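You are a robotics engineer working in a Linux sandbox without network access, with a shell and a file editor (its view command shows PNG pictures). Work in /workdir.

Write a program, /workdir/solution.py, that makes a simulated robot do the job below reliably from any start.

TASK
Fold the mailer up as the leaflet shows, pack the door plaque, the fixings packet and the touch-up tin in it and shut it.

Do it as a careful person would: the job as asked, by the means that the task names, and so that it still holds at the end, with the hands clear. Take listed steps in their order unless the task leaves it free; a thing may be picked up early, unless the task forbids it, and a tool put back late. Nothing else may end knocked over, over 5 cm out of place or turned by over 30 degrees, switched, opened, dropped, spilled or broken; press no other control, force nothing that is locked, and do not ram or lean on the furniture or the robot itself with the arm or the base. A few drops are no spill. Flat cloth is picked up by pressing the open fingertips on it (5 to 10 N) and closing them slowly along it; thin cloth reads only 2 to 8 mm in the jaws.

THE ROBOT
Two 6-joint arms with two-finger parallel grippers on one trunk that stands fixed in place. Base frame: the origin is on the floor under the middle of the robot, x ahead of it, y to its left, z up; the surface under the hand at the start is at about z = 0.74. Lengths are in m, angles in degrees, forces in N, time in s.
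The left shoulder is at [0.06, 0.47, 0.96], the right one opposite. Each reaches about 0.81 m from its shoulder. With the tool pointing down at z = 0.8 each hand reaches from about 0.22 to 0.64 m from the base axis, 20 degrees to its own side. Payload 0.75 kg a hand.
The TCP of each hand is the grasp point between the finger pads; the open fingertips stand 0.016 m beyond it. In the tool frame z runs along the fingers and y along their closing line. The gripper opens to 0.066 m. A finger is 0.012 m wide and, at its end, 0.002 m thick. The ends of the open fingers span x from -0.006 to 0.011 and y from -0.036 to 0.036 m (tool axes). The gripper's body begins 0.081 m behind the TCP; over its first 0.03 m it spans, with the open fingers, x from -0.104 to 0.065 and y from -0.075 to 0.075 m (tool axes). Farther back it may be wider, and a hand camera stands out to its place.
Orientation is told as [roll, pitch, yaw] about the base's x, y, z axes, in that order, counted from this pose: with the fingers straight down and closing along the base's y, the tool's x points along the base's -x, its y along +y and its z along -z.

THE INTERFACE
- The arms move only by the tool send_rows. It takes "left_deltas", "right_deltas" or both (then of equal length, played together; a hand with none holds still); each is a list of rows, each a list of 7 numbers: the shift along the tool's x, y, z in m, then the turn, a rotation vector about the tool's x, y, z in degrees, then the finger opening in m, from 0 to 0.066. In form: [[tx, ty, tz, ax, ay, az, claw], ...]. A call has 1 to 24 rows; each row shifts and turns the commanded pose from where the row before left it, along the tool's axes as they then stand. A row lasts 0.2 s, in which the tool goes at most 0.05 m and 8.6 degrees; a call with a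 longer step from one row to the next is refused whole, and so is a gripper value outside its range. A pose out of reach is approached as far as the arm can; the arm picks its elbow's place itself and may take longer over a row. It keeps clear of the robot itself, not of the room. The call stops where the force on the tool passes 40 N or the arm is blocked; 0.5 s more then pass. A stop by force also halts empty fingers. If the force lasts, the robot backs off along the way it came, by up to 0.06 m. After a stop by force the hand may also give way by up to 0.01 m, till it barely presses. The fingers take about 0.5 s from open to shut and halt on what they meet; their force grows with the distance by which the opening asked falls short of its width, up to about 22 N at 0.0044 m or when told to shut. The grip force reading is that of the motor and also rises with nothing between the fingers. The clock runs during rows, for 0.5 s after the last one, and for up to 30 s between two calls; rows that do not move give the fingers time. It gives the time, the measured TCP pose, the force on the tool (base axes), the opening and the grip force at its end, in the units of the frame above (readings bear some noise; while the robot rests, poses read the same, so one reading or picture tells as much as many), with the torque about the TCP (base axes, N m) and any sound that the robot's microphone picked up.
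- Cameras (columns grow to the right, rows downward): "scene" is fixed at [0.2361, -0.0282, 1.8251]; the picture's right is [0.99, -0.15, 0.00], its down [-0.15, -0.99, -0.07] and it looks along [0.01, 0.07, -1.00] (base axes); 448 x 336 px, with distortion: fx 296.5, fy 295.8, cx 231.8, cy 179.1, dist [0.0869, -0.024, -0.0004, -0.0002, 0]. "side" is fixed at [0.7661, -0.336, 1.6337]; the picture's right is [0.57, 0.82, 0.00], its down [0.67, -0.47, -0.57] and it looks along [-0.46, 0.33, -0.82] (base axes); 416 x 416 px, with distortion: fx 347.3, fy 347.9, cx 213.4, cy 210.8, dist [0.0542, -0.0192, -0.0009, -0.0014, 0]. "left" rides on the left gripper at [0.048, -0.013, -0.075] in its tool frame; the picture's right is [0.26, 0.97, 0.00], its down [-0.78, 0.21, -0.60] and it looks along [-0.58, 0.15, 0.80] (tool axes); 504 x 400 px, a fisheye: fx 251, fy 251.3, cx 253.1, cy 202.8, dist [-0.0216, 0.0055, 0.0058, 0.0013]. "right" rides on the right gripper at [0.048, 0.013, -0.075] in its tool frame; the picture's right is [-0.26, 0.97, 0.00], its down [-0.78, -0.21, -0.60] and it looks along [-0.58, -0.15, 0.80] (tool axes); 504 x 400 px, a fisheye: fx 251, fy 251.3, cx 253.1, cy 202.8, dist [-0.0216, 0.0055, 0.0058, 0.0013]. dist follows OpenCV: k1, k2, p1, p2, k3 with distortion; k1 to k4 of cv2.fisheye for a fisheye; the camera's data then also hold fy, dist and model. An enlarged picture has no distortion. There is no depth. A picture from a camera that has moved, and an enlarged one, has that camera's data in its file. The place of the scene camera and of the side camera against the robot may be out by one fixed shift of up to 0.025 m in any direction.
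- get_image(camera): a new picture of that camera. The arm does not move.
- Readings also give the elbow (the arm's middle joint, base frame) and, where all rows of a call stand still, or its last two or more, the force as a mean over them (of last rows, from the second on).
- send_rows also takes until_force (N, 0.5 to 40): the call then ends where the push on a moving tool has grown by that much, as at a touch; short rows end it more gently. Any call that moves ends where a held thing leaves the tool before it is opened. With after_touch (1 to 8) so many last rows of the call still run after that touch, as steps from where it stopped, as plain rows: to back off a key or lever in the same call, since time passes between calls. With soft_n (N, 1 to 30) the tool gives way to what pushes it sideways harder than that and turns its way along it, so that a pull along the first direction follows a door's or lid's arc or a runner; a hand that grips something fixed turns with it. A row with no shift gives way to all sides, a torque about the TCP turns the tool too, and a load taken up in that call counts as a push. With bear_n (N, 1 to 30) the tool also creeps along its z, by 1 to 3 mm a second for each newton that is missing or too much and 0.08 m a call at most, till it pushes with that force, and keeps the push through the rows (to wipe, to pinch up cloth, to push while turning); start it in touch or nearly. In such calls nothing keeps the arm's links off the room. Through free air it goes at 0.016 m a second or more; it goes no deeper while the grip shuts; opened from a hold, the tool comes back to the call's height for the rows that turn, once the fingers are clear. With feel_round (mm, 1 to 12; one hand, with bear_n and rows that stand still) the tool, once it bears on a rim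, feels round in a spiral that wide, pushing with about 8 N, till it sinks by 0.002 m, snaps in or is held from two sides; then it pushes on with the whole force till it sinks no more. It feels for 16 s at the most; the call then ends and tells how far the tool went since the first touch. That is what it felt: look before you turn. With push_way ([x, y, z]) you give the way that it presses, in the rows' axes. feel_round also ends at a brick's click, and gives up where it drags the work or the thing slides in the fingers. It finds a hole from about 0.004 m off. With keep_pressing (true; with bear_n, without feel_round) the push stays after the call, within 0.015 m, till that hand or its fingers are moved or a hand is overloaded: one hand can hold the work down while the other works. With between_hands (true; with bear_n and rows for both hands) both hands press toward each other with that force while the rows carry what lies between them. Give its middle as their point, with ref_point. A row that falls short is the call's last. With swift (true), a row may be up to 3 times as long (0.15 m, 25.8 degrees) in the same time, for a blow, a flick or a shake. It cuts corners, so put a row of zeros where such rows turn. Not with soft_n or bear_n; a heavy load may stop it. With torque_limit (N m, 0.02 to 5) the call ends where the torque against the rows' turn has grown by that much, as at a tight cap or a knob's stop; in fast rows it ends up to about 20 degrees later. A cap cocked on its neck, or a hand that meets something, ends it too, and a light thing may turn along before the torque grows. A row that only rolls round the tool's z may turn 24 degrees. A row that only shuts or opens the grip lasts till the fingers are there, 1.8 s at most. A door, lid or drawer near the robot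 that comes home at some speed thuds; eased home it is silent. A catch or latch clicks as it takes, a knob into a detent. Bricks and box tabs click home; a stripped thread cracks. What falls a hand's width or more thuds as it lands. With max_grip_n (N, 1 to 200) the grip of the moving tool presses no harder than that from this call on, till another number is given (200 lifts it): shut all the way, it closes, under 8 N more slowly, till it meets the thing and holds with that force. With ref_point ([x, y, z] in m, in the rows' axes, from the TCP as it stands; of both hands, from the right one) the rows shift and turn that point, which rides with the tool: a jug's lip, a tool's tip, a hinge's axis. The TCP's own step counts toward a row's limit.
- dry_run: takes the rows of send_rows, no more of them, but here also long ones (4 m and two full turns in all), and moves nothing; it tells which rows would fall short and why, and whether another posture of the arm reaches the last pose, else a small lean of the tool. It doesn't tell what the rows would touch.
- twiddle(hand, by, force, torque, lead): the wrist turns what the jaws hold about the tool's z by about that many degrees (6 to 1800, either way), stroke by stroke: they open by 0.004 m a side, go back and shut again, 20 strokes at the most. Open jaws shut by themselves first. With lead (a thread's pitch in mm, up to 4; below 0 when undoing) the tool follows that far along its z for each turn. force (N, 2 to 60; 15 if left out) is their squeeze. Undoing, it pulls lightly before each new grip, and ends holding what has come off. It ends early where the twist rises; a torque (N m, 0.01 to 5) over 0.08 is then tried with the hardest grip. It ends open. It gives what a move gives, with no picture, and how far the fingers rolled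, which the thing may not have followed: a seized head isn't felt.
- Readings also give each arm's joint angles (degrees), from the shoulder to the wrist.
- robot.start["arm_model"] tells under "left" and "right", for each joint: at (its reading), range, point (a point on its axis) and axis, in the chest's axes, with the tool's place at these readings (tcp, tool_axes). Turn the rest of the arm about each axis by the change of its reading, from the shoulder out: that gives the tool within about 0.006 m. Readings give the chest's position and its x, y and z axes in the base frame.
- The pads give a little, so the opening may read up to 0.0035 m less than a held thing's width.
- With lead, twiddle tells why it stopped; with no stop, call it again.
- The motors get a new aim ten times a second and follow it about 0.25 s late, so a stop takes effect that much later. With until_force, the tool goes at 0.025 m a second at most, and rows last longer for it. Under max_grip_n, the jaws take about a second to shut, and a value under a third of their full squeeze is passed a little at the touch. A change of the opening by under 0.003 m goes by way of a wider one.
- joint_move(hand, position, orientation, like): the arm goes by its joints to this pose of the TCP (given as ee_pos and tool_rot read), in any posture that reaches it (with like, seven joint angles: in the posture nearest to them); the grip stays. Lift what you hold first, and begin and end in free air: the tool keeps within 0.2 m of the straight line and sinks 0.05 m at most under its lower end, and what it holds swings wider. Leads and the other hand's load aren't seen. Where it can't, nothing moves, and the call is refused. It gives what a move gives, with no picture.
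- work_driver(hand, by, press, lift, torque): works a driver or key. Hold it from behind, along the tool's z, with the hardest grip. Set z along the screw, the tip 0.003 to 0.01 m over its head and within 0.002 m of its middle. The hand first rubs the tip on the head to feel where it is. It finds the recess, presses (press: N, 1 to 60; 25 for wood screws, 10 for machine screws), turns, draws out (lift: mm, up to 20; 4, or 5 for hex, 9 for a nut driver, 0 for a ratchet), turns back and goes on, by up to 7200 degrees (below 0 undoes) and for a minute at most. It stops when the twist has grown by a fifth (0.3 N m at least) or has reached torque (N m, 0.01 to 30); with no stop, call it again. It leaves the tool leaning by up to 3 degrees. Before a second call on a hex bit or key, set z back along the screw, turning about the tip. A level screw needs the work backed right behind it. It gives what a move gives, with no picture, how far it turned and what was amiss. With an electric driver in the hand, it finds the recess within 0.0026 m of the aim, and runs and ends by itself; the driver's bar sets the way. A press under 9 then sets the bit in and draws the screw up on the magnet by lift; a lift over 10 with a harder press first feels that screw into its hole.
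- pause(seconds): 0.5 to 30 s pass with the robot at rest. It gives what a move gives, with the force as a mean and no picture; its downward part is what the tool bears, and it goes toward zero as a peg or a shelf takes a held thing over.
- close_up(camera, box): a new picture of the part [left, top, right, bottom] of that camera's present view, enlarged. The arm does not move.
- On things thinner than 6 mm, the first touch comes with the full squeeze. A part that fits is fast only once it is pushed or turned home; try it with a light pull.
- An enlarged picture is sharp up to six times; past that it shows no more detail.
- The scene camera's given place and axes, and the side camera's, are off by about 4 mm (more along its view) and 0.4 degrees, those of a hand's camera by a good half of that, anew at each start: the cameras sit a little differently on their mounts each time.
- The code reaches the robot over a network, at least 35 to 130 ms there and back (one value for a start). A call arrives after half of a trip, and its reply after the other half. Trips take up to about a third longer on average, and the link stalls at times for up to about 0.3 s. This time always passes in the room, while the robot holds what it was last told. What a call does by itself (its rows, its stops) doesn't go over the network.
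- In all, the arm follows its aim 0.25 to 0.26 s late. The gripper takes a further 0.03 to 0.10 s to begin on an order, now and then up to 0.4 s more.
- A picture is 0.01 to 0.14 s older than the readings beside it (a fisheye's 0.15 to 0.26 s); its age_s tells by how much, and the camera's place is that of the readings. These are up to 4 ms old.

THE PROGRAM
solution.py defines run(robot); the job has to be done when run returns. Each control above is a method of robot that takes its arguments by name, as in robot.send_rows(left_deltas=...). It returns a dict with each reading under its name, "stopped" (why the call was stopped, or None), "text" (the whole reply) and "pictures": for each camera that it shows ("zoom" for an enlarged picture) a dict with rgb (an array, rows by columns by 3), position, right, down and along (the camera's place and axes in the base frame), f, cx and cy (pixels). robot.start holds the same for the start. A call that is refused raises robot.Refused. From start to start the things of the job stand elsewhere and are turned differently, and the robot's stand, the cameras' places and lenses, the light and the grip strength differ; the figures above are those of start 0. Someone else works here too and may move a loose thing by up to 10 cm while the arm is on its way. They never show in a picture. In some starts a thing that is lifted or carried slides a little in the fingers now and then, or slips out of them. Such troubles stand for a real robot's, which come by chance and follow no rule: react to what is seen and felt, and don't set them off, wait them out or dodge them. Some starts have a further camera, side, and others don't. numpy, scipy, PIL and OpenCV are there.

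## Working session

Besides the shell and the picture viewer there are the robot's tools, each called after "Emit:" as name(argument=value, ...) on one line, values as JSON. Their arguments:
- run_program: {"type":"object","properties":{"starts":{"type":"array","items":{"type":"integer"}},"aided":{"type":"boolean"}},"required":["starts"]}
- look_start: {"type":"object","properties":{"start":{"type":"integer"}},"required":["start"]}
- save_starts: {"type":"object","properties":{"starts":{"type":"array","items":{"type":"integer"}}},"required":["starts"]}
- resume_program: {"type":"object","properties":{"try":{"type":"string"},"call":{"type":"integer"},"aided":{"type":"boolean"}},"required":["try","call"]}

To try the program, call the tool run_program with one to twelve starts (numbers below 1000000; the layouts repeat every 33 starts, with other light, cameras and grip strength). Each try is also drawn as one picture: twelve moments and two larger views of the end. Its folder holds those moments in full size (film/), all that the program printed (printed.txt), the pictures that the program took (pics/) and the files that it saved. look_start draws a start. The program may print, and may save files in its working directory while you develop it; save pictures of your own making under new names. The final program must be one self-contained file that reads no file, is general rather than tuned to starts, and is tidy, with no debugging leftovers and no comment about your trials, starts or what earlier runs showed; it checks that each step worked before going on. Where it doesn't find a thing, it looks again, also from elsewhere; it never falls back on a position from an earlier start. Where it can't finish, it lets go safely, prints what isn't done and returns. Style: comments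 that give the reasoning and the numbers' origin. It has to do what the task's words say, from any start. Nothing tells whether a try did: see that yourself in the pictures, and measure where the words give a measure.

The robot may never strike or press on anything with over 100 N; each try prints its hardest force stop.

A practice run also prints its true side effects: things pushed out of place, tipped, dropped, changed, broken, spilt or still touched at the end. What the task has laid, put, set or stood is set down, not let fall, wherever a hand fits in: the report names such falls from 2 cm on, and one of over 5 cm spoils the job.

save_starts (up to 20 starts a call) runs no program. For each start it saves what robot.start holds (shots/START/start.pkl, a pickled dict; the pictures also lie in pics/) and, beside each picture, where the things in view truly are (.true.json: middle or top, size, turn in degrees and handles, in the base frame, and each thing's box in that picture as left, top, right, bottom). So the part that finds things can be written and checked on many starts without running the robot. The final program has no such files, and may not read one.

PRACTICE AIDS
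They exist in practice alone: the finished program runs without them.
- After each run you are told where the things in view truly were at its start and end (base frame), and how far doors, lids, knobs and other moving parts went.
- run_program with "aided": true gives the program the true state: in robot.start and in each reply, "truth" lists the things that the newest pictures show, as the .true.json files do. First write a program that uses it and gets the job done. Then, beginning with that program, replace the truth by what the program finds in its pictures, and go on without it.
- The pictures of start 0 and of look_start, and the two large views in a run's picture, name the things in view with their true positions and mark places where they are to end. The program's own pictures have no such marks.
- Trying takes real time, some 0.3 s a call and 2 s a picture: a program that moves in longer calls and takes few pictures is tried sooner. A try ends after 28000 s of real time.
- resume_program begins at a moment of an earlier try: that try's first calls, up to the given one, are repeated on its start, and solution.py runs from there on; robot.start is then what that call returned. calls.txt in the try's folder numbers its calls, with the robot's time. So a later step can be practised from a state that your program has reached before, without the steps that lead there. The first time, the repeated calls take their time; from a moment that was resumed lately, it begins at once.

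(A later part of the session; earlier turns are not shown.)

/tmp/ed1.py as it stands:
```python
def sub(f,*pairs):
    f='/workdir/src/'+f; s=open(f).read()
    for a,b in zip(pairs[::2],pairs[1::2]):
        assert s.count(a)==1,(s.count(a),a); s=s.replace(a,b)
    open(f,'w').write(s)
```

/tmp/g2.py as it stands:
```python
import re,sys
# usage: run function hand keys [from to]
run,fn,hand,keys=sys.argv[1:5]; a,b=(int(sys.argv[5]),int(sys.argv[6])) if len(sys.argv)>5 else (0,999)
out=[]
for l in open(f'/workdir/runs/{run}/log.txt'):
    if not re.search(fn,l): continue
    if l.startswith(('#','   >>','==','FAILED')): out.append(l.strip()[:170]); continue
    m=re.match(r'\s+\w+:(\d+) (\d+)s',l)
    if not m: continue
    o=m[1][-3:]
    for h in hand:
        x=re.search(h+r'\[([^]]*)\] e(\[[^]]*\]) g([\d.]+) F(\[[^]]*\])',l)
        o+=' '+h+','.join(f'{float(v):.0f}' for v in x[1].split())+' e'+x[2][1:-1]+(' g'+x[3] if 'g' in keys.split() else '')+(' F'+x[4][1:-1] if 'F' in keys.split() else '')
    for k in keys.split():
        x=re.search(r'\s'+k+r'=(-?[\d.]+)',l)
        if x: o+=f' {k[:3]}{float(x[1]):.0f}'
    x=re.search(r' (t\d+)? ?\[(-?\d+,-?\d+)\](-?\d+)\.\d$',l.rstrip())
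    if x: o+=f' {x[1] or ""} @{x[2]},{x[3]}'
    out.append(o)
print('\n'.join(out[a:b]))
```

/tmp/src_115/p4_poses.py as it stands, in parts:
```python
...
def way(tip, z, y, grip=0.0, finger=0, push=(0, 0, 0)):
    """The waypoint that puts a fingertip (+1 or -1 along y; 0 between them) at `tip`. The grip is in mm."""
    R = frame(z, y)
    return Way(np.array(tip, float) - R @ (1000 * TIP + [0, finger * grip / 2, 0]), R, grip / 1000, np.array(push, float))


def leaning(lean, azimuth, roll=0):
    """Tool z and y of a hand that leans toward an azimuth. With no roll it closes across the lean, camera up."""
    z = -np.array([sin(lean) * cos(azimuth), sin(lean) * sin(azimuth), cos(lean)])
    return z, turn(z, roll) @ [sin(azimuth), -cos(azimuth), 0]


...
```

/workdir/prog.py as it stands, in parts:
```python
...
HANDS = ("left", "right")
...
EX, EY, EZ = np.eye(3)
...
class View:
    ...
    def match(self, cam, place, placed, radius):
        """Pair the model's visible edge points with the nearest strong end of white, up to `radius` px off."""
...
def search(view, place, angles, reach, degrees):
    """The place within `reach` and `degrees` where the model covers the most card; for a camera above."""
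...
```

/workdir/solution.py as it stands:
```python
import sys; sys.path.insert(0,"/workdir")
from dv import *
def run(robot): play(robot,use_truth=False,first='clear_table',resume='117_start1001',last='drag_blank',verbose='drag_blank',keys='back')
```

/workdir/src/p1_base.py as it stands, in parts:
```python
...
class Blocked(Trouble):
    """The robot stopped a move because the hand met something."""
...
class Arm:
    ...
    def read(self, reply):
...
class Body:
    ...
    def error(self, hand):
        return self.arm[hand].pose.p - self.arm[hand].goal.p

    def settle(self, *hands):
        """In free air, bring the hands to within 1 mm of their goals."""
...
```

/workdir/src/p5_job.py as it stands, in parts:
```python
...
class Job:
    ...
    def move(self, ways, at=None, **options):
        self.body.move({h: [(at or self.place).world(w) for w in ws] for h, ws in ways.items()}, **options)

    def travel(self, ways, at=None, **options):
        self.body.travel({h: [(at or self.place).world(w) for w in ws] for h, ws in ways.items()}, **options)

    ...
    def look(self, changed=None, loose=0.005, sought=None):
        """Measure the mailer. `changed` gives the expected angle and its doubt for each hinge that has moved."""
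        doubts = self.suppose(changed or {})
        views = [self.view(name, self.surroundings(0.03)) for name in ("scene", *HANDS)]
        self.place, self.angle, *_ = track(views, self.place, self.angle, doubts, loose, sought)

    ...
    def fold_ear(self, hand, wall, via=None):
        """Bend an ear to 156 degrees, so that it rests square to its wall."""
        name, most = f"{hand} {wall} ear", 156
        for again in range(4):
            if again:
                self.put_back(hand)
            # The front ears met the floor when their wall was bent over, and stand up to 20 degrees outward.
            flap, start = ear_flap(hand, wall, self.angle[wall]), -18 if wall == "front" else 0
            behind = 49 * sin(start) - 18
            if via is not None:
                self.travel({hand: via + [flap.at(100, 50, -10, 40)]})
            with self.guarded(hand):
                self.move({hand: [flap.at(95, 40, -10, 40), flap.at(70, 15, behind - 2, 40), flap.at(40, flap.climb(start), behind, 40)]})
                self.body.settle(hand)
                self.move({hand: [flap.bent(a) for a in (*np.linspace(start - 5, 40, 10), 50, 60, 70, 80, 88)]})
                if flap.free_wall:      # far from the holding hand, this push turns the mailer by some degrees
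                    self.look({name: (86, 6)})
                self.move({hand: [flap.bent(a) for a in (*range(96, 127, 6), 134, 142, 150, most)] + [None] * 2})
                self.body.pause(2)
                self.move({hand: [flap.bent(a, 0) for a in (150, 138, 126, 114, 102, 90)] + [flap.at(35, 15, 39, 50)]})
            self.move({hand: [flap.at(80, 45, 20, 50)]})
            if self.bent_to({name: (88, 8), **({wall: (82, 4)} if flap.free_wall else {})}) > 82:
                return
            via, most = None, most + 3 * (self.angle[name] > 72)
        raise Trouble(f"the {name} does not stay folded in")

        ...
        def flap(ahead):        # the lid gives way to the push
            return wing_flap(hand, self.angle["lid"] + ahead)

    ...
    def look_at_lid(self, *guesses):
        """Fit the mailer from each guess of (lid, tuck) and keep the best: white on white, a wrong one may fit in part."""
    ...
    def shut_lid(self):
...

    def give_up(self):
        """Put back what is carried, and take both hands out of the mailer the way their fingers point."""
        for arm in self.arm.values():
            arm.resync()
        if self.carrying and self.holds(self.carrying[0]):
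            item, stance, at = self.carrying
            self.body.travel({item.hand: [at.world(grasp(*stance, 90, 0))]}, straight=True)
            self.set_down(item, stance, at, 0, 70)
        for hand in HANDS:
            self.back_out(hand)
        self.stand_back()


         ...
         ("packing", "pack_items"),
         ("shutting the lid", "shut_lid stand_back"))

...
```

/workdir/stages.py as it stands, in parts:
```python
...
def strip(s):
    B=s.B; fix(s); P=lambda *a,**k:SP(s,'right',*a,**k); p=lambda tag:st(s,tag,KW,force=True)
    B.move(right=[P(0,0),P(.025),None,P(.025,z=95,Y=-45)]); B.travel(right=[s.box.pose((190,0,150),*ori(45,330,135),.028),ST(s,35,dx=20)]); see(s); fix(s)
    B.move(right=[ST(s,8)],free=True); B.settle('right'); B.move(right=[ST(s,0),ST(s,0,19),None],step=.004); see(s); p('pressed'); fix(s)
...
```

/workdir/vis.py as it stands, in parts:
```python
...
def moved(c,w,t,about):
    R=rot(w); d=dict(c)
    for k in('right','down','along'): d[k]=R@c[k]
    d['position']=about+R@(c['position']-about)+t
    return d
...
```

```bash
cd /workdir; for s in 112 116 121 114; do echo == $s; python3 /tmp/g2.py 115_start$s "fold_ear|put_back" L "F front back Lfe" 0 13; done; grep -n "class Flap" -A62 src/p4_poses.py
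```

```text
== 112
633 L-130,-111,18 e2,-2,3 F-4,-8,8 bac89 Lfe-15  @394,5,-97
634 L-131,-106,16 e1,2,0 F-4,-10,7 bac89 Lfe-15  @394,5,-97
634 L-131,-108,16 e1,0,0 F-3,-7,5 bac89 Lfe-15  @394,5,-97
634 L-132,-109,16 e1,-1,0 F-2,-6,4 bac89 Lfe-15  @394,5,-97
634 L-132,-108,15 e0,0,0 F-1,0,-10 bac89 Lfe-15  @394,5,-97
635 L-107,-55,27 e-11,-5,-5 F-27,-23,13 bac89 Lfe23 t2 @406,-2,-98
#19 fold_ear:1637 208s moved[6,14,-1] err[0.1 0.1 0.1] TILT2 Lfe=23(+63) Lo=-6(+6) sh0.84/180
>> fold_ear:1638 209.2 ['stopped in row 2 (left hand): the force on the tool passed its limit at 40 N (the readings are from after the ']
638 L-108,-65,24 e-46,-12,-4 F3,9,-4 bac91 Lfe19 t2 @416,-8,-99
>> fold_ear:1638 210.4 ['stopped in row 4 (left hand): the force on the tool passed its limit at 40 N (the readings are from after the ']
638 L-96,-55,30 e-34,-2,2 F2,5,0 fro109 bac92 Lfe22 t2 @418,-9,-100
>> fold_ear:1638 211.7 ['stopped in row 4 (left hand): the force on the tool passed its limit at 40 N (the readings are from after the ']
638 L-85,-47,29 e-22,6,1 F0,-1,0 fro108 bac93 Lfe22 t2 @421,-10,-100
== 116
633 L-130,-108,20 e2,1,4 F-5,-7,6 bac87 Lfe-14  @386,-3,-96
634 L-132,-106,16 e1,2,0 F-4,-8,7 bac87 Lfe-14  @386,-3,-96
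634 L-132,-106,17 e0,2,2 F5,10,-11 bac87 Lfe-14  @386,-3,-96
634 L-132,-108,14 e0,1,-1 F-1,1,5 bac87 Lfe-14  @386,-3,-96
634 L-132,-109,15 e0,-1,0 F5,9,-10 bac87 Lfe-14  @386,-3,-96
>> fold_ear:1635 238.0 ['stopped in row 15 (left hand): the force on the tool passed its limit at 40 N (the readings are from after the']
635 L-108,-56,25 e-12,-6,-7 F-1,-1,0 bac88 Lfe26 t2 @400,-11,-97
635 L-105,-53,26 e-9,-3,-6 F-14,-7,-7 bac91 Lfe24 t2 @401,-11,-98
#22 fold_ear:1637 239s moved[7,16,-2] err[-4.4  0.1 -0. ] TILT2 Lfe=24(+62) Lo=-6(+6) sh0.49/52
>> fold_ear:1638 240.9 ['stopped in row 3 (left hand): the force on the tool passed its limit at 40 N (the readings are from after the ']
638 L-102,-58,26 e-40,-5,-2 F2,7,-3 bac93 Lfe24 t2 @413,-17,-99
>> fold_ear:1638 242.3 ['stopped in row 4 (left hand): the force on the tool passed its limit at 40 N (the readings are from after the ']
638 L-91,-52,27 e-29,1,-2 F4,7,-1 fro107 bac92 Lfe22 t1 @414,-17,-100
== 121
633 L-130,-102,20 e2,5,5 F-4,-8,7 bac89 Lfe-12  @396,7,-97
634 L-130,-105,16 e2,3,0 F-1,-6,6 bac89 Lfe-11  @396,7,-97
634 L-133,-110,14 e-1,-2,-1 F2,2,4 bac89 Lfe-11  @396,7,-97
634 L-134,-110,14 e-1,-2,-2 F-2,-7,6 bac89 Lfe-11  @396,7,-97
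634 L-132,-108,16 e0,0,0 F-2,-5,5 bac90 Lfe-11  @396,7,-97
635 L-107,-54,26 e-11,-4,-6 F-27,-25,12 bac89 Lfe24 t2 @408,1,-99
#25 fold_ear:1637 270s moved[5,12,-2] err[-1.1  0.3 -0.2] TILT2 Lfe=24(+62) Lo=-6(+6) sh0.80/146
>> fold_ear:1638 272.0 ['stopped in row 3 (left hand): the force on the tool passed its limit at 40 N (the readings are from after the ']
638 L-104,-66,21 e-42,-12,-7 F3,9,-7 bac91 Lfe21 t2 @418,-6,-100
638 L-64,-53,34 e-2,0,5 F-4,-2,4 fro109 bac94 Lfe18 t1 @420,-3,-101
639 L-64,-53,33 e-2,0,5 F-5,-1,5 fro109 bac95 Lfe18 t1 @420,-2,-101
640 L-127,-43,60 e1,0,10 F5,11,-9 bac99 Lfe10 t1 @424,3,-104
641 L-172,-64,88 e1,0,10 F4,12,-8 bac100 Lfe6 t1 @423,3,-103
== 114
633 L-131,-105,18 e1,3,3 F-3,-10,8 bac89 Lfe-16  @400,9,-100
634 L-131,-106,16 e1,2,1 F0,5,4 bac89 Lfe-16  @400,9,-100
634 L-132,-109,16 e0,-1,1 F3,11,-12 bac89 Lfe-16  @400,9,-100
634 L-132,-109,15 e0,-1,0 F-3,-10,7 bac89 Lfe-16  @400,9,-100
635 L-94,-52,34 e2,-2,1 F-6,-12,6 fro84 bac89 Lfe94  @398,8,-99
#18 fold_ear:1637 232s moved[1,0,1] err[ 0.2 -0.5 -0.1] Lfe=95(-1) sh0.59/116
638 L-61,-52,29 e1,1,1 F0,3,4 fro86 bac89 Lfe161  @398,8,-99
639 L-61,-53,29 e1,0,0 F-2,2,3 fro86 bac89 Lfe162  @398,8,-99
640 L-128,-42,50 e0,1,0 F5,12,-10 bac89 Lfe92  @398,8,-99
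641 L-172,-62,78 e1,3,0 F3,12,-9 bac89 Lfe92  @398,8,-99
#19 fold_ear:1642 242s moved[0,0,0] err[ 0.3 -0.7 -0.1] Lfe=92(+0) sh0.66/187
633 L-131,91,29 e1,-2,-3 F-3,-15,8 bac89  @399,8,-99
634 L-132,95,31 e0,2,-1 F0,-4,-8 bac89  @399,8,-99
118:class Flap:
119-    """An ear or wing on its crease, for a hand that comes from the side with one finger to push it.
120-
121-    The other finger ends up behind the wall that carries the flap, so the last of the bend is a pinch.
122-    """
123-
124-    def __init__(self, hand, hinge, along, inward, swing, rise, finger, spring, height, levers, free_wall=False):
125-        self.out, self.hinge, self.along, self.inward = SIDE[hand] * EX, hinge, along, inward
126-        self.z = inward * sin(rise) - (self.out * cos(swing) + along * sin(swing)) * cos(rise)
127-        self.finger, self.spring, self.height, self.levers, self.free_wall = finger, spring, height, levers, free_wall
128-
129-    def at(self, out, higher, inward, grip, push=(0, 0, 0)):
130-        tip = self.hinge + out * self.out + (self.height + higher) * self.along + inward * self.inward
131-        return way(tip, self.z, self.finger * self.inward, grip, self.finger, push)
132-
133-    def climb(self, angle):
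134-        """A free wall would tip inward at first, and the flap's lower edge would catch on the floor. The finger
135-        climbs meanwhile, so that its friction carries the flap; later on that would bend the wall outward."""
136-        return self.free_wall * np.interp(angle, [-10, 80, 130], [-14, -2, -4])
137-
138-    def bent(self, angle, load=1.0):
139-        """`load` is the share of the flap's spring that the finger must give toward the inside; 0 on the way back."""
140-        r = np.interp(angle, [100, 140], self.levers)
141-        out, inward = r * cos(angle) + 1.5 * sin(angle), r * sin(angle) - 1.5 * cos(angle)
142-        force = moment(self.spring, angle) / r * np.interp(angle, [100, 130, 150], [1, 0.6, 0.6]) * (load > 0)
143-        # The other finger passes the wall's edge well clear of it, then comes in to back the wall.
144-        grip = np.interp(angle, [102, 126], [self.levers[0] + 22, inward + 2])
145-        return self.at(out, self.climb(angle if load else 130), inward - self.free_wall * np.interp(angle, [90, 130], [0, 3]), grip,
146-                       force * (load * max(cos(angle), 0) * self.inward - sin(angle) * self.out))
147-
148-
149-def ear_flap(hand, wall, angle):
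150-    s = 1 if wall == "back" else -1
151-    along, inward = np.array([0, s * cos(angle), sin(angle)]), np.array([0, -s * sin(angle), cos(angle)])
152-    swing, rise = (29, -5) if wall == "back" else (40, -9)
153-    free = (hand, wall) == ("left", "front")        # the other hand or the finished left side holds the others' walls
154-    return Flap(hand, np.array([SIDE[hand] * 89.9, 54 * s, 1.5]), along, inward, swing, rise, SIDE[hand] * s, EAR, 30,
155-                (35, 32) if free else (39, 27.5), free)
156-
157-
158-def lid_axes(lid, back=UPRIGHT):
159-    """The lid's crease, and the directions along the lid and out of its inner face."""
160-    a = back + lid
161-    return np.array([0, 54 + 65 * cos(back), 1.5 + 65 * sin(back)]), np.array([0, cos(a), sin(a)]), np.array([0, -sin(a), cos(a)])
162-
163-
164-def wing_flap(hand, lid):
165-    hinge, along, inward = lid_axes(lid)
166-    return Flap(hand, hinge + 82 * SIDE[hand] * EX, along, inward, 25, -5, -SIDE[hand], WING, 60, (42, 30.5))
167-
168-
169-def side_finger(hand, X, z, lean, grip, Y, forward=0, push=(0, 0)):
170-    """The inner finger's tip on a hand's own side; X, lean and push[0] count outward."""
171-    s = SIDE[hand]
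172-    Q = turn(EY, s * lean) @ turn(EX, forward)
173-    return way((s * X, Y, z), -Q[:, 2], -Q[:, 0], grip, s, (s * push[0], 0, push[1]))
174-
175-
176-def side_chain(outer, rolled, r):
177-    """A point r along the outside of the inner wall (X, z), and the force there that holds all three creases.
178-
179-    The two creases of the narrow top share the angle `rolled` evenly.
180-    """
```

```bash
cd /workdir; for s in 112 116 121; do echo == $s; python3 /tmp/g2.py 115_start$s "fold_ear|put_back" L "F front back Lfe" 13 27 | cut -c1-110; done; python3 - <<'E'
import glob,re
for f in sorted(glob.glob('/workdir/runs/11[2-5]_start*/log.txt')):
    L=open(f).read().split('\n')
    r=[l for l in L if re.match(r'#\d+ raise_front',l)]
    e=[l for l in L if re.match(r'#\d+ fold_ear',l)]
    if not r or not e: continue
    pk=max([float(x) for l in L if l.strip().startswith('raise_front') for x in re.findall(r'front=([\d.]+)',l)]+[0])
    i=[k for k,l in enumerate(L) if l.strip().startswith('fold_ear')]
    st=[L[k] for k in i if 'Lfe=' in L[k]]
    pre=[l for l in st if float(re.search(r'Lfe=(-?[\d.]+)',l)[1])<0]
    g=lambda p,l:(re.search(p,l) or [0,''])[1]
    print(f[14:-8].replace('_start','-'),'pk',pk,g(r'err(\[.*?\])',r[0]),g(r'front=(\S+)',r[0]),g(r'Lfe=(\S+)',r[0]),'|',g(r'Lfe=(\S+)',e[0]),g(r'moved(\S+)',e[0]),g(r'err(\[.*?\])',e[0]))
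E
```

```text
== 112
632 L-125,-41,80 e-3,1,-2 F6,12,-9 bac95 Lfe4  @417,-11,-98
641 L-174,-63,80 e-1,2,1 F4,12,-10 bac96 Lfe4  @417,-10,-98
#20 fold_ear:1642 216s moved[6,12,0] err[-0.1 -0.7 -0.1] back=96(-0) Lfe=4(+1) sh0.94/253
#21 put_back:1654 221s moved[3,-4,2] err[ 0.5 -0.7  0. ] back=91(-0) sh0.96/240
633 L-132,-103,21 e0,4,3 F-6,-9,7 bac91 Lfe4  @387,7,-95
634 L-134,-108,16 e-1,0,-1 F-3,-8,7 bac91 Lfe4  @387,7,-95
634 L-132,-106,18 e0,1,0 F-1,-3,6 bac91 Lfe4  @387,7,-95
634 L-132,-110,16 e0,-2,-1 F1,2,5 bac91 Lfe4  @387,7,-95
634 L-134,-106,20 e-1,1,3 F2,1,-9 bac91 Lfe4  @387,7,-95
635 L-97,-51,31 e-1,-2,-1 F-8,-10,7 fro85 bac91 Lfe92  @387,7,-95
#22 fold_ear:1637 232s moved[0,1,0] err[ 0.3 -0.6  0.1] Lfe=92(-2) sh0.91/162
638 L-65,-52,24 e-2,0,-4 F-8,-10,6 fro89 bac91 Lfe158  @386,6,-95
639 L-64,-52,24 e-2,0,-4 F-7,-7,5 fro90 bac91 Lfe158  @386,6,-95
640 L-128,-39,51 e0,3,1 F6,11,-12 bac92 Lfe90  @386,6,-95
== 116
632 L-132,-48,80 e-4,-2,0 F5,11,-8 bac93 Lfe6  @402,-16,-97
641 L-175,-66,79 e-2,-1,1 F4,12,-9 bac94 Lfe6  @402,-15,-97
#23 fold_ear:1642 247s moved[7,1,1] err[ 0.7  0.2 -0.1] Lfe=6(+1) sh0.93/270
#24 put_back:1654 252s moved[4,-5,2] err[ 0.4 -0.1 -0.1] back=90(+0) sh0.89/254
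633 L-135,-108,20 e-3,0,4 F-5,-7,7 bac90 Lfe6  @380,3,-95
634 L-132,-105,17 e1,3,1 F-4,-8,6 bac90 Lfe6  @380,3,-95
634 L-135,-112,15 e-3,-4,-2 F2,3,4 bac91 Lfe6  @379,3,-95
634 L-132,-109,16 e0,-1,0 F-4,-8,5 bac91 Lfe6  @379,3,-95
634 L-132,-105,17 e0,3,0 F-2,-5,6 bac91 Lfe6  @379,3,-95
635 L-96,-51,31 e1,-2,-2 F-8,-11,5 fro90 bac91 Lfe96  @381,3,-96
#25 fold_ear:1637 262s moved[-1,1,-1] err[ 0.9  0.3 -0.1] Lfe=96(-1) sh0.81/192
638 L-64,-53,24 e-1,0,-4 F-4,-2,5 fro89 bac91 Lfe157  @381,1,-95
639 L-63,-53,24 e-1,0,-4 F-4,-2,5 fro89 bac91 Lfe157  @381,1,-95
640 L-128,-39,54 e0,3,4 F6,11,-9 bac91 Lfe88  @381,1,-95
== 121
#26 fold_ear:1642 281s moved[-3,14,-4] err[-0.2 -0.8 -0. ] TILT1 Lfe=6(+1) back=100(-3) lid=-15(+4) sh0.78/216
#27 put_back:1654 286s moved[2,0,2] err[-0.7 -0.2  0. ] TILT1 back=93(-1) sh0.85/234
633 L-132,-106,24 e0,2,7 F-6,-6,7 bac93 Lfe6 t1 @389,8,-94
634 L-131,-105,20 e1,3,3 F-5,-8,6 bac93 Lfe6 t1 @389,8,-94
634 L-131,-106,20 e1,2,3 F-3,-9,6 bac93 Lfe6 t1 @389,8,-94
634 L-133,-108,18 e-1,-1,2 F2,3,2 bac93 Lfe6 t1 @389,8,-94
634 L-132,-107,18 e0,1,2 F-5,-6,5 bac93 Lfe6 t1 @389,8,-94
635 L-95,-50,34 e1,-1,2 F-8,-10,7 fro91 bac93 Lfe97 t1 @390,8,-95
#28 fold_ear:1637 296s moved[0,1,-1] err[-0.7  0.1 -0.1] TILT1 Lfe=98(-11) sh0.75/151
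638 L-63,-51,28 e-1,1,0 F0,2,4 fro91 bac93 Lfe160 t1 @388,8,-94
639 L-63,-52,28 e-1,0,-1 F-1,2,4 fro90 bac93 Lfe160 t1 @388,8,-94
640 L-127,-39,61 e1,3,11 F5,10,-9 bac93 Lfe90 t1 @388,8,-94
641 L-172,-60,89 e0,2,11 F5,9,-8 bac93 Lfe90 t1 @388,8,-94
#29 fold_ear:1642 306s moved[2,-2,1] err[-0.6 -0.   0. ] TILT1 Lfe=90(+1) sh0.76/148
112-70 pk 158.7 [ 0.3 -1.2 -0.2]  -32(+18) | 86(-1) [4,2,2] [ 0.1 -0.7 -0.1]
112-77 pk 157.0 [ 0.7 -0.5  0.1]  -28(+0) | 95(-0) [3,-2,2] [0.3 0.1 0. ]
112-85 pk 157.1 [-0.3 -0.9  0. ]  -29(+0) | 90(-1) [3,0,2] [ 0.  -2.  -0.1]
112-86 pk 155.6 [-0.  -0.2  0. ]  -26(+0) | 94(-3) [2,-2,2] [ 0.5 -0.3 -0.1]
112-87 pk 156.6 [ 0.3 -0.4  0. ]  -28(+1) | 94(-2) [2,-2,2] [ 0.6 -0.   0.1]
112-89 pk 155.7 [-0.1 -0.8 -0.1]  -25(+0) | 88(-0) [4,-3,3] [-0.1 -0.5 -0.1]
112-90 pk 155.9 [-0.1 -0.2 -0.1]  -26(+0) | 91(-0) [2,1,0] [ 0.3  0.2 -0.2]
112-91 pk 158.6 [ 0.5 -1.1  0. ]  -31(+1) | 91(-0) [5,3,2] [-0.1 -0.8 -0. ]
112-92 pk 156.0 [-0.5 -1.3  0. ]  -26(+1) | 88(-2) [3,-1,2] [-0.3 -1.2 -0.1]
112-95 pk 155.7 [ 0.2 -1.1 -0. ]  -25(+0) | 88(-1) [3,-1,2] [ 0.6 -0.8 -0.1]
112-98 pk 155.5 [ 0.2 -0.4 -0.1]  -26(+12) | 95(+0) [3,-2,3] [ 0.2  0.  -0.1]
113-100 pk 150.3 [ 0.1 -0.3  0.1]  -14(+0) | 98(-3) [0,0,0] [ 0.8  0.3 -0. ]
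113-101 pk 149.6 [-0.1 -0.3 -0.1]  -13(+1) | 96(-1) [1,-1,1] [-0.5 -0.4  0. ]
113-102 pk 149.9 [ 0.5 -1.   0.1]  -14(+1) | 98(-1) [2,4,0] [ 0.7  0.  -0. ]
113-104 pk 149.2 [-0.  -1.4  0. ]  -12(+0) | 96(-1) [0,0,1] [ 0.3 -0.2 -0. ]
113-105 pk 150.2 [-0.1 -0.6 -0.1]  -14(+0) | 91(-0) [1,-1,1] [ 0.6 -0.3 -0.1]
113-106 pk 152.9 [-0.6 -0.7  0. ]  -19(+6) | 90(-1) [3,-3,3] [-0.2 -0.3 -0. ]
113-107 pk 149.8 [ 0.2 -0.8  0. ]  -14(+0) | 97(-1) [0,1,0] [ 0.4 -0.1 -0.1]
113-108 pk 148.9 [ 0.3 -1.  -0. ]  -12(-0) | 95(-0) [1,-2,2] [ 0.8 -0.5 -0.1]
113-109 pk 149.4 [ 0.9 -1.2  0.1]  -13(-0) | 93(-0) [0,-1,1] [ 1.1 -0.7  0.1]
113-111 pk 149.7 [ 0.4 -1.1  0.1]  -14(+0) | 95(-1) [0,0,1] [ 0.7 -0.6 -0. ]
113-113 pk 148.6 [ 0.6 -1.  -0.1]  -12(+0) | 98(-0) [0,0,1] [-0.1 -0.1 -0.2]
113-99 pk 149.1 [-0.8 -0.9  0. ]  -13(+0) | 92(+0) [2,-1,1] [-0.2 -0.6 -0. ]
115-103 pk 149.5 [-0.  -0.8 -0.1]  -13(+1) | 93(-2) [1,-1,1] [ 0.2 -0.5 -0. ]
115-110 pk 150.9 [ 0.5 -0.9  0. ]  -16(+0) | 98(-2) [1,-1,1] [ 0.2 -0.2 -0.1]
115-112 pk 150.6 [ 0.2 -0.9  0. ]  -15(+0) | 23(+63) [6,14,-1] [0.1 0.1 0.1]
115-114 pk 151.2 [ 0.2 -0.9 -0.1]  -16(+0) | 95(-1) [1,0,1] [ 0.2 -0.5 -0.1]
115-115 pk 150.2 [ 0.  -0.4 -0.1]  -14(+1) | 94(-1) [1,-1,1] [0.4 0.1 0. ]
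115-116 pk 150.3 [ 0.6 -0.4 -0.1]  -14(+0) | 24(+62) [7,16,-2] [-4.4  0.1 -0. ]
115-117 pk 150.1 [ 0.2 -1.3  0.1]  -14(+2) | 96(-0) [1,0,1] [ 0.7 -0.9 -0.1]
115-118 pk 150.0 [-0.6 -1.2  0. ]  -14(+0) | 90(-1) [2,-1,1] [-0.4 -0.7 -0.1]
115-121 pk 149.5 [-0.5 -0.2 -0.1]  -13(-0) | 24(+62) [5,12,-2] [-1.1  0.3 -0.2]
115-127 pk 149.4 [ 0.4 -0.7 -0. ]  -13(+0) | 95(-1) [0,0,1] [ 0.4  0.1 -0.2]
115-129 pk 150.6 [-0.5 -0.6  0. ]  -15(+0) | 96(-1) [1,0,0] [ 0.1 -0.1 -0.1]
115-130 pk 149.7 [-0.4 -0.6 -0. ]  -13(+0) | 94(-0) [2,-2,2] [ 0.2 -0.3 -0.1]
```

```bash
cd /workdir; sed -n 1,48p src/p4_poses.py; sed -n 205,277p src/p4_poses.py; for s in 117 103; do python3 /tmp/g2.py 115_start$s "tuck_in" LR "F front back lid tuck" | cut -c1-150 | tail -9; done; grep -h "== " runs/115_start103/log.txt | tail -4; python3 - <<'E'
import glob,re
o=[]
for f in sorted(glob.glob('/workdir/runs/11[2-5]_start*/log.txt')):
    L=open(f).read().split('\n')
    for i,l in enumerate(L):
        if re.match(r'#\d+ fold_ear',l):
            e=re.search(r'L\[.*?\] e(\[.*?\])',L[i-1]); 
            if e: o.append(round(sum(x*x for x in eval(e[1]))**.5))
            break
print(o)
E
```

```text
# ------------------------------------------------------- hand poses, all in the mailer's own frame
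# The leans and contact points were chosen with a model of the gripper so that its body clears the
# card, the table, the robot's stand and the other hand, and the wrist stays away from its straight pose.

# Spring of each crease in N m per radian, from the force it takes to bend it.
WALL, EAR, SIDE_WALL, INNER_WALL, LID, TUCK, WING = 0.48, 0.16, 0.29, 0.27, 0.44, 0.42, 0.26
# The outermost corners of the gripper's body in the tool's frame: rail, camera and motor.
GRIPPER = np.array([(x, s * y, z) for s in (1, -1) for x, y, z in
                    ((20, 73, -72), (-20, 73, -72), (65, 27, -64), (-104, 23, -84), (-104, 23, -135))]) / 1000
UPRIGHT = 84        # the ears let the front and back wall lean out to this angle


def moment(spring, angle, most=0.0):
    """What holds a crease at an angle, in N mm. It keeps 0.58 of the most that it was bent beyond 5 degrees."""
    return 1000 * max(0.0, spring * np.radians(angle - 0.58 * (max(most, angle, 5) - 5)))


def way(tip, z, y, grip=0.0, finger=0, push=(0, 0, 0)):
    """The waypoint that puts a fingertip (+1 or -1 along y; 0 between them) at `tip`. The grip is in mm."""
    R = frame(z, y)
    return Way(np.array(tip, float) - R @ (1000 * TIP + [0, finger * grip / 2, 0]), R, grip / 1000, np.array(push, float))


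def leaning(lean, azimuth, roll=0):
    """Tool z and y of a hand that leans toward an azimuth. With no roll it closes across the lean, camera up."""
    z = -np.array([sin(lean) * cos(azimuth), sin(lean) * sin(azimuth), cos(lean)])
    return z, turn(z, roll) @ [sin(azimuth), -cos(azimuth), 0]


def shifted(w, *by):
    return w._replace(p=w.p + by, push=np.zeros(3))


def pushing(w, force):
    return w._replace(push=np.array(force, float))


def shut(w):
    return w._replace(grip=0.0)


def swung(w, axis, degrees, about):
    Q = turn(axis, degrees)
    return w._replace(p=about + Q @ (w.p - about), R=Q @ w.R)



def side_pinch(hand, grip, down=0, z=30, Y=-6, forward=30, lean=0):
    """The fingers astride a rolled side wall, which is 9 mm thick."""
    gap = max(grip, 9)
    return side_finger(hand, 90.3 - gap / 2, z, lean, gap, Y, forward, (0, -down))._replace(grip=grip / 1000)


def inside_front(gap, z=50, force=0):
    """The right hand's shut fingers in the front right corner, `gap` short of the front wall when that leans out."""
    return side_finger("right", 60, z, 10, 0, -47 + gap, 14)._replace(push=-force * EY)


def tuck_fork(lid, tuck, grip=20, lead=0, off=0, load=0):
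    """The right hand's fingers astride the tuck's right edge, turned ahead of it by `lead`."""
    hinge, along, inward = lid_axes(lid)
    z = -(cos(85) * EZ + sin(85) * EX)
    tip = hinge + 104.7 * along + 24 * lid_axes(lid + tuck)[1] + 58 * EX - off * z
    return way(tip, z, -lid_axes(lid + tuck + lead)[2], grip, 0, -load * inward)


def inside_tip(z, force=0):
    """The right hand pins the floor of the folded mailer, with its camera between the wings."""
    Q = turn(EX, 14) @ turn(EY, 10)
    return way((12, -2, z), -Q[:, 2], -Q[:, 0], push=(0, 0, -force))


def watching(hand):
    """High beside the folded mailer, where the hand's camera sees the lid's far half against the table."""
    return way((180 * SIDE[hand], 0, 255), *leaning(30, 90 - 95 * SIDE[hand]), 66)


def on_wall(z, force=0):
    """The right hand's shut fingers lie across the top of the right wall, in front of the wing's path."""
    return way((82, -42, z), *leaning(52, -4), push=(0, 0, -force))


def over_lid(lid, radius):
    """The left hand astride the tuck, its far fingertip in the lid's plane and `radius` from the lid's crease."""
    (hinge, along, _), Q = lid_axes(lid), turn(EX, np.interp(lid, [0, 35], [4, -8])) @ turn(EY, -44)
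    return way(hinge + radius * along + 3 * EZ, -Q[:, 2], Q[:, 1], 66, 1)


def closing_hand(tip, pitch, lean, push):
    """The open left hand over the lid with its near fingertip at `tip`."""
    Q = turn(EX, pitch) @ turn(EY, -lean)
    return way(tip, -Q[:, 2], Q[:, 1], 66, -1, push)


def on_tuck(lid, tuck, lean, load=1.0, gap=0, extra=0):
    """That fingertip on the tuck, with the force that holds both the tuck's and the lid's crease.

    The far fingertip follows just above the lid, so that the lid cannot spring back under the near one.
    """
    (hinge, along, under), (_, onward, inward) = lid_axes(lid), lid_axes(lid + tuck)
    r = np.interp(lid, [45, 60], [47, 43])
    levers = [[-v[2], v[1]] for v in (r * onward, 104.7 * along + r * onward)]
    force = np.linalg.solve(levers, [moment(TUCK, tuck, 82.6), moment(LID, max(lid, 12))])
    near = 104.7 * along + r * onward - (2 + gap) * inward
    pitch = max(4, UPRIGHT + lid - 180 + np.degrees(np.arcsin((near @ under + 4) / 66)))
    w = closing_hand(hinge + near + 20 * EX, pitch, lean, load * np.r_[0, force] + extra)
    corner = 4.7 * w.R[:, 0] * np.sign(w.R[:, 0] @ inward)      # the lower corner of the fingertip touches
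    return w._replace(p=w.p - corner)


def backstop(gap, X=28):
    """The right hand's shut fingers behind the back wall."""
    return way((X, 66 + gap, 56), *leaning(55, 24))


def grasp(lean, cant, z, grip):
    """In an item's own frame: fingers across its width, their ends z above its foot + 6 mm."""
    Q = turn(EX, cant) @ turn(EY, lean)
    return way((0, 0, 6 + z), -Q[:, 2], Q[:, 1], grip)
855 L24,-15,91 e0,0,0 F17,9,-3 R29,65,56 e1,-1,0 F-9,17,-10 fro84 bac91 lid58 tuc99  @367,2,-88
855 L26,-17,81 e2,2,1 F16,5,-3 R29,65,57 e1,-1,1 F-9,16,-8 fro84 bac91 lid64 tuc100  @367,2,-88
861 L19,-22,67 e-5,0,-7 F-13,-7,5 R29,64,57 e1,-2,1 F-8,14,-9 fro83 bac90 lid92 tuc87  @363,6,-88
864 L19,-22,74 e-5,9,-1 F-10,-4,17 R29,79,57 e1,3,1 F11,-19,5 fro83 bac91 lid91 tuc88  @362,6,-88
865 L19,-22,74 e-5,9,-1 F-8,-2,17 R28,79,57 e1,3,1 F8,-15,5 fro83 bac91 lid91 tuc88  @362,6,-88
866 L20,-32,89 e-4,-1,-5 F-2,-1,-8 R28,80,57 e1,3,1 F6,-10,5 fro83 bac91 lid91 tuc88  @359,6,-88
868 L-128,-34,196 e-2,-2,3 F10,11,-1 R141,95,55 e1,-1,-1 F-7,19,-9 bac91  @359,6,-88
869 L-181,-0,256 e-1,0,1 F8,12,2 R183,-4,254 e3,-4,-2 F-6,14,3  @359,6,-88
#53 tuck_in:1869 646s moved[-5,0,0] err[ 0.7 -6.9  0.1]  sh0.43/51@100,80 sh0.18/-55@30,7 sh0.26/-37@46,47 sh0.25/-44@41,54
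855 L25,-12,92 e0,3,1 F20,9,-1 R25,67,60 e-3,1,4 F-10,18,-7 fro83 bac83 lid62 tuc102  @365,4,-86
855 L25,-16,82 e0,3,2 F18,6,-2 R25,68,60 e-3,1,4 F-8,17,-7 fro83 bac83 lid70 tuc100  @365,4,-86
861 L23,-21,66 e-1,0,-8 F-15,-9,5 R25,68,60 e-3,2,4 F-7,15,-7 fro83 bac83 lid100 tuc79  @365,4,-86
864 L22,-20,73 e-2,12,-2 F-8,-2,17 R29,75,52 e1,-1,-3 F11,-21,6 fro83 bac83 lid100 tuc79  @365,4,-86
865 L22,-20,73 e-2,12,-2 F-6,-1,18 R29,75,53 e1,-1,-3 F7,-13,4 fro83 bac83 lid100 tuc79  @365,4,-86
866 L25,-29,89 e1,3,-4 F-4,-1,-7 R29,75,53 e1,-1,-3 F6,-11,4 fro83 bac83 lid99 tuc79  @365,4,-86
868 L-124,-31,194 e2,1,1 F11,11,-2 R140,96,55 e0,0,-1 F-7,20,-10 bac83 lid99  @365,4,-86
869 L-180,2,257 e0,2,2 F10,12,2 R183,2,259 e3,1,4 F-6,14,3  @365,4,-86
#54 tuck_in:1869 661s moved[-1,2,0] err[-0.7 -0.8 -0.1]  sh0.58/150@98,80 sh0.50/66@55,9 sh0.42/58@57,48 sh0.45/50@45,53
== pack_items 384
== bring_lid_forward 403
== shut_lid 423
== stand_back 424
[3, 6, 4, 5, 3, 3, 2, 4, 6, 4, 7, 3, 4, 4, 4, 3, 2, 4, 4, 4, 4, 5, 3, 2, 4, 13, 3, 5, 11, 5, 1, 13, 2, 5, 4]
```

```bash
cd /workdir; python3 - <<'E'
exec(open('/tmp/ed1.py').read())
sub('p4_poses.py',
'''def backstop(gap, X=28):
    """The right hand's shut fingers behind the back wall."""
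    return way((X, 66 + gap, 56), *leaning(55, 24))
''','''def backstop(gap, X=28, force=0):
    """The right hand's shut fingers behind the back wall."""
    return way((X, 66 + gap, 56), *leaning(55, 24), push=-force * EY)


def before_front(gap, z=54, force=0):
    """The left hand's shut fingers before the front wall, straight across from the backstop."""
    return way((28, -64 - gap, z), *leaning(32, 205), push=force * EY)
''')
sub('p5_job.py',
'''    def give_up(self):''','''    def square_up(self):
        """Press the front and back wall upright, 6 mm each. Friction on the ears keeps them so, and the tuck sits tighter."""
        self.travel({"left": [before_front(18, 130)], "right": [backstop(30, 130), backstop(30, 70)]})
        with suppress(Blocked):
            self.move({"left": [before_front(16)], "right": [backstop(16)]}, free=True)
            self.body.settle(*HANDS)
            self.move({"left": [before_front(0), before_front(-6, force=6)] + [None] * 8,
                       "right": [backstop(0), backstop(-6, force=6)]}, step=0.004)
        self.move({"left": [before_front(-3), before_front(14), before_front(18, 130)], "right": [backstop(-3), backstop(14), backstop(30, 140)]})
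        self.locked.update({"front": (88, 2), "back": (89, 2)})
        self.look_at_lid((92, 87), (57, 10), (55, 48), (32, 54))
        if self.angle["lid"] < 84:
            self.shut_lid()

    def give_up(self):''',
'"shut_lid stand_back"','"shut_lid square_up stand_back"',
'''                if flap.free_wall:      # far from the holding hand, this push turns the mailer by some degrees
                    self.look({name: (86, 6)})
''','''                if flap.free_wall:
                    if np.linalg.norm(self.body.error(hand)) > 0.009:
                        raise Blocked("the ear has caught on the floor")
                    self.look({name: (86, 6)})      # far from the holding hand, this push turns the mailer by some degrees
''')
E
tools/build.sh; sed -i 's/shut_lid stand_back/shut_lid square_up stand_back/; s/j.thr=3;/j.thr=3 if n!="square_up" else 99;/; s/in(.left_wing.,.pack_items.,.shut_lid.)/in("left_wing","pack_items","shut_lid","square_up")/' /tmp/e4.py; python3 /tmp/e4.py 2>&1 | sed -n '/-- square/,$p'; grep -h "== shut_lid" runs/115_start{103,117,130}/log.txt;  tools/go.sh "use_truth=False,first='shut_lid',resume='115_start103',verbose='square_up',keys='back front lid tuck Rt Lt Ri Li'"
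```

```text
-- square_up
square_up:1909 n=15 Rforce=4@14 Lforce=15@12 Rshoulder=21@14 Relbow=31@14 Lwrist=39@12 LwingL=39@2 LinnerL=40@2
square_up:1911 n=4 Rforce=2@3 Lstand=10@3 Lwrist=16@3 Rshoulder=18@3 Rback=21@3 Rlid=22@3 RearBR=23@3
square_up:1913 n=14 Rforce=-0@5 Lfront=0@4 Rback=0@4 Rlid=0@5 RwingR=5@5 RtopR=8@5 RouterR=9@5
square_up:1915 n=8 Lfront=0@0 Rback=0@0 Rlid=0@0 Rforce=1@2 RwingR=6@0 RouterR=10@0 RtopR=10@0
square_up:1917 n=13 Rforce=9@0 Lforce=15@1 Rshoulder=38@0 LwingL=39@1 LinnerL=40@0 Lfront=40@0 Ltuck=40@0
-- stand_back
== shut_lid 423
== shut_lid 417
== shut_lid 413
```

```bash
cd /workdir; grep -n "force" dry2.py | head -5
```

```text
28:                    J=a.nominal(a.goal_q)[2]; Fr=np.linalg.solve(J@J.T+1e-4*np.eye(6),J@(-a.sense*[.5,3.4,3.7,.3,.3,.05]))[3:]-a.push; m['force']=42-np.linalg.norm(Fr)
```

Emit:
resume_program(try="115_start103", call=423, aided=true)

```text
start 103: the program ran to its end; ended at 684 s after 13 calls; force stops 0; side effects: none; picture: runs/120_start103/film.png
truly, at the start (base frame, m): mailer middle [0.271, -0.022, 0.741], turned -90.0 degrees; door plaque middle [0.577, 0.314, 0.748], turned 75.0 degrees; mailer inside top [0.275, -0.022, 0.743], turned -90.0 degrees; fixings packet middle [0.375, -0.393, 0.748], turned 36.0 degrees; touch-up tin middle [0.541, -0.231, 0.748], turned -26.0 degrees; mailer left back ear middle [0.356, 0.092, 0.741], turned to 0.0 degrees (shut 90.0, open 0.0); mailer back wall middle [0.358, -0.022, 0.741], turned to -0.0 degrees (shut 90.0, open 0.0); mailer left outer wall middle [0.271, 0.104, 0.741], turned to -0.0 degrees (shut 90.0, open 0.0); mailer left lid wing middle [0.442, 0.085, 0.741], turned to 0.0 degrees (shut 90.0, open 0.0);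 mailer left wall top middle [0.271, 0.14, 0.741], turned to 0.0 degrees (shut 90.0, open 0.0); mailer lid middle [0.443, -0.021, 0.741], turned to -0.0 degrees (shut 90.0, open 0.0); mailer left inner wall middle [0.271, 0.175, 0.741], turned to 0.0 degrees (shut 90.0, open 0.0); mailer left front ear middle [0.186, 0.091, 0.741], turned to -0.0 degrees (shut 90.0, open 0.0); mailer right wall top middle [0.272, -0.184, 0.741], turned to 0.0 degrees (shut 90.0, open 0.0); mailer right outer wall middle [0.272, -0.148, 0.741], turned to -0.0 degrees (shut 90.0, open 0.0); mailer right back ear middle [0.357, -0.136, 0.741], turned to 0.0 degrees (shut 90.0, open 0.0)
truly, at the end (base frame, m): mailer middle [0.367, 0.005, 0.741], turned -85.0 degrees; door plaque middle [0.365, 0.004, 0.751], turned 94.0 degrees; mailer inside top [0.371, 0.005, 0.743], turned -85.0 degrees; fixings packet middle [0.36, 0.038, 0.767], turned 95.0 degrees; touch-up tin middle [0.376, -0.03, 0.767], turned 98.0 degrees; mailer left wall top middle [0.359, 0.095, 0.807], turned to 82.0 degrees (shut 90.0, open 0.0); mailer right wall top middle [0.375, -0.085, 0.807], turned to 83.2 degrees (shut 90.0, open 0.0); mailer left front ear middle [0.33, 0.092, 0.772], turned to 89.5 degrees (shut 90.0, open 0.0); mailer left outer wall middle [0.359, 0.098, 0.774], turned to 89.6 degrees (shut 90.0, open 0.0); mailer right front ear middle [0.345, -0.088, 0.772], turned to 89.5 degrees (shut 90.0, open 0.0); mailer left inner wall middle [0.36, 0.091, 0.775], turned to 97.3 degrees (shut 90.0, open 0.0); mailer left lid wing middle [0.363, 0.085, 0.78], turned to 94.0 degrees (shut 90.0, open 0.0); mailer right outer wall middle [0.375, -0.088, 0.774], turned to 89.6 degrees (shut 90.0,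 open 0.0); mailer left back ear middle [0.39, 0.097, 0.773], turned to 89.5 degrees (shut 90.0, open 0.0); mailer right inner wall middle [0.374, -0.081, 0.775], turned to 96.1 degrees (shut 90.0, open 0.0); mailer right lid wing middle [0.377, -0.076, 0.78], turned to 91.5 degrees (shut 90.0, open 0.0)
truly, parts that move: mailer left back ear turns from 90 (shut) to 0 (open) degrees: 0 at the start, 0 to 156 on the way, 89.5 at the end; mailer back wall turns from 90 (shut) to 0 (open) degrees: -0 at the start, -0.1 to 89.3 on the way, 89.3 at the end; mailer left outer wall turns from 90 (shut) to 0 (open) degrees: -0 at the start, -0 to 90.4 on the way, 89.6 at the end; mailer left lid wing turns from 90 (shut) to 0 (open) degrees: 0 at the start, -0.1 to 166.8 on the way, 94 at the end; mailer left wall top turns from 90 (shut) to 0 (open) degrees: 0 at the start, 0 to 98.5 on the way, 82 at the end; mailer lid turns from 90 (shut) to 0 (open) degrees: -0 at the start, -45.3 to 99.5 on the way, 93.1 at the end; mailer left inner wall turns from 90 (shut) to 0 (open) degrees: 0 at the start, 0 to 108.1 on the way, 97.3 at the end; mailer left front ear turns from 90 (shut) to 0 (open) degrees: -0 at the start, -31.3 to 162 on the way, 89.5 at the end
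ok
```

```bash
cd /workdir; cat runs/120_*/log.txt | cut -c1-230
```

```text
    square_up:1909 665s L[ 28.6 -80.4 132.2] e[1,2,2] g0.0 F[-12,-3,2] R[68.  96.  54.4] e[-2,0,-2] g0.0 F[10,-20,6] back=83.1 Rt=83.3 Ri=96 front=83 lid=99.4 tuck=79.1 Lt=81.9  [365,4]-86.0
    square_up:1911 666s L[ 30.3 -78.9  56.8] e[2,1,3] g0.0 F[5,2,6] R[26.9 81.8 55.4] e[-1,0,-1] g0.0 F[12,-20,6] front=83 tuck=79.1 back=83.1 lid=99.4 Rt=83.3 Ri=96  [365,4]-86.0
    square_up:1912 668s L[ 29.6 -81.1  53.8] e[1,-1,0] g0.0 F[3,-1,4] R[26.4 84.1 57.8] e[-1,2,2] g0.0 F[-13,24,-9] front=83 tuck=79.1 back=83.1 lid=99.4 Rt=83.3 Ri=96  [365,4]-86.0
    square_up:1912 668s L[ 26.1 -80.7  52. ] e[-2,-1,-2] g0.0 F[11,2,-8] R[31.9 80.9 53.8] e[4,-1,-2] g0.0 F[1,-4,2] front=83 tuck=79.1 back=83.1 lid=99.4 Rt=83.3 Ri=96  [365,4]-86.0
    square_up:1912 669s L[ 25.8 -80.2  52.2] e[-2,0,-2] g0.0 F[10,4,-6] R[29.4 80.9 55.5] e[1,-1,0] g0.0 F[3,-4,3] front=83 tuck=79.1 back=83.1 lid=99.4 Rt=83.3 Ri=96  [365,4]-86.0
    square_up:1912 670s L[ 26.4 -80.3  52.6] e[-1,0,-1] g0.0 F[9,1,-6] R[27.8 81.4 56.1] e[0,-1,0] g0.0 F[7,-12,6] front=83 tuck=79.1 back=83.1 lid=99.4 Rt=83.3 Ri=96  [365,4]-86.0
    square_up:1913 674s L[ 31.8 -55.8  58.8] e[4,2,5] g0.0 F[-14,-13,3] R[25.5 60.5 58. ] e[-2,0,2] g0.0 F[-6,18,-2] front=91.2 tuck=86.4 back=89.3 lid=93.1 Rt=83.2 Ri=96.1  [367,5]-85.0
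    square_up:1915 676s L[ 31.4 -82.1 131.1] e[3,0,1] g0.0 F[-2,0,-10] R[137.5  94.9  56.3] e[-3,-1,0] g0.0 F[-7,19,-9] Rt=83.2 front=91.2 Ri=96.1 tuck=86.4 lid=93.1 back=89.3 Lt=82  [367,5]-85.0
    square_up:1917 679s L[-177.5   -2.5  256.1] e[2,-2,1] g65.7 F[11,10,2] R[181.8   0.5 256.9] e[2,0,2] g66.1 F[-5,15,4] Lt=82 Rt=83.2 Li=97.3 Ri=96.1  [367,5]-85.0
#55 square_up:1917 679s moved[0,3,1] err[-0.4 -0.4 -0.2]  sh0.57/196@88,89 sh0.51/92@44,7 sh0.39/50@37,47 sh0.39/48@36,54
== square_up 435
== stand_back 436
wall 21 {'send_rows': 14, 'close_up': 1, 'get_image': 3}
```

```bash
cd /workdir; diff <(cat src/p*.py) /tmp/solution_116.py | head -120; head -3 solution.py
```

```text
225,233d224
<     def take_back(self, rows):
<         """These last rows were not sent, so the robot keeps the aim that it had before them."""
<         p, R = self.aim
<         for d in rows[::-1]:
<             R = R @ rot(-np.radians(d[3:6]))
<             p = p - R @ d[:3]
<         self.resync()
<         self.aim = (p, R)
< 
353c344
<             if reply["stopped"]:
---
>             if reply["stopped"] or "out of reach" in reply["text"]:
355,360d345
<             if "out of reach" in reply["text"]:
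<                 for h in plan:
<                     self.arm[h].take_back(rows[h][k + 24:])
<                     if f"{h} hand out of reach" in reply["text"]:
<                         self.arm[h].resync()
<                 raise Blocked("a pose is out of reach")
370a356
>         why = reply["stopped"] or "out of reach"
372c358
<             raise Blocked(reply["stopped"])
---
>             raise Blocked(why)
382c368
<         raise Blocked(reply["stopped"])
---
>         raise Blocked(why)
1130c1116
< def backstop(gap, X=28, force=0):
---
> def backstop(gap, X=28):
1132,1137c1118
<     return way((X, 66 + gap, 56), *leaning(55, 24), push=-force * EY)
< 
< 
< def before_front(gap, z=54, force=0):
<     """The left hand's shut fingers before the front wall, straight across from the backstop."""
<     return way((28, -64 - gap, z), *leaning(32, 205), push=force * EY)
---
>     return way((X, 66 + gap, 56), *leaning(55, 24))
1503c1484
<         for _ in range(9):
---
>         for _ in range(6):
1508d1488
<             end = Place(*end.xyr[:2], np.clip(end.yaw, start.yaw - 0.85, start.yaw + 0.85))      # a wider turn ends too near the robot's body
1515,1520c1495,1497
<             # The finger with the shorter way presses less, or it would pin the blank and the other would slip.
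<             far = {h: np.linalg.norm(end.point(drag_tip(h, Y[h], 3).p) - start.point(drag_tip(h, Y[h], 3).p)) for h in HANDS}
<             pressed = {h: drag_tip(h, Y[h], 3, 1 + 10 * far[h] / max(far.values())) for h in HANDS}
<             self.move({h: [drag_tip(h, Y[h], 12), drag_tip(h, Y[h], 3), pressed[h]] for h in HANDS}, step=0.005)
<             with suppress(Blocked):
<                 self.body.move({h: [p.world(pressed[h]) for p in start.path(end, 0.006)] + [None] for h in HANDS})
---
>             self.move({h: [drag_tip(h, Y[h], 12), drag_tip(h, Y[h], 3), drag_tip(h, Y[h], 3, 5.5)] for h in HANDS}, step=0.005)
>             with suppress(Blocked):     # late in a wide turn an arm can come too near the robot's body
>                 self.body.move({h: [p.world(drag_tip(h, Y[h], 3, 5.5)) for p in start.path(end, 0.006)] + [None] for h in HANDS})
1659,1662c1636,1637
<                 if flap.free_wall:
<                     if np.linalg.norm(self.body.error(hand)) > 0.009:
<                         raise Blocked("the ear has caught on the floor")
<                     self.look({name: (86, 6)})      # far from the holding hand, this push turns the mailer by some degrees
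---
>                 if flap.free_wall:      # far from the holding hand, this push turns the mailer by some degrees
>                     self.look({name: (86, 6)})
1907,1920d1881
<     def square_up(self):
<         """Press the front and back wall upright, 6 mm each. Friction on the ears keeps them so, and the tuck sits tighter."""
<         self.travel({"left": [before_front(18, 130)], "right": [backstop(30, 130), backstop(30, 70)]})
<         with suppress(Blocked):
<             self.move({"left": [before_front(16)], "right": [backstop(16)]}, free=True)
<             self.body.settle(*HANDS)
<             self.move({"left": [before_front(0), before_front(-6, force=6)] + [None] * 8,
<                        "right": [backstop(0), backstop(-6, force=6)]}, step=0.004)
<         self.move({"left": [before_front(-3), before_front(14), before_front(18, 130)], "right": [backstop(-3), backstop(14), backstop(30, 140)]})
<         self.locked.update({"front": (88, 2), "back": (89, 2)})
<         self.look_at_lid((92, 87), (57, 10), (55, 48), (32, 54))
<         if self.angle["lid"] < 84:
<             self.shut_lid()
< 
1940c1901
<          ("shutting the lid", "shut_lid square_up stand_back"))
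---
>          ("shutting the lid", "shut_lid stand_back"))
import sys; sys.path.insert(0,"/workdir")
from dv import *
def run(robot): play(robot,use_truth=False,first='shut_lid',resume='115_start103',verbose='square_up',keys='back front lid tuck Rt Lt Ri Li')
```

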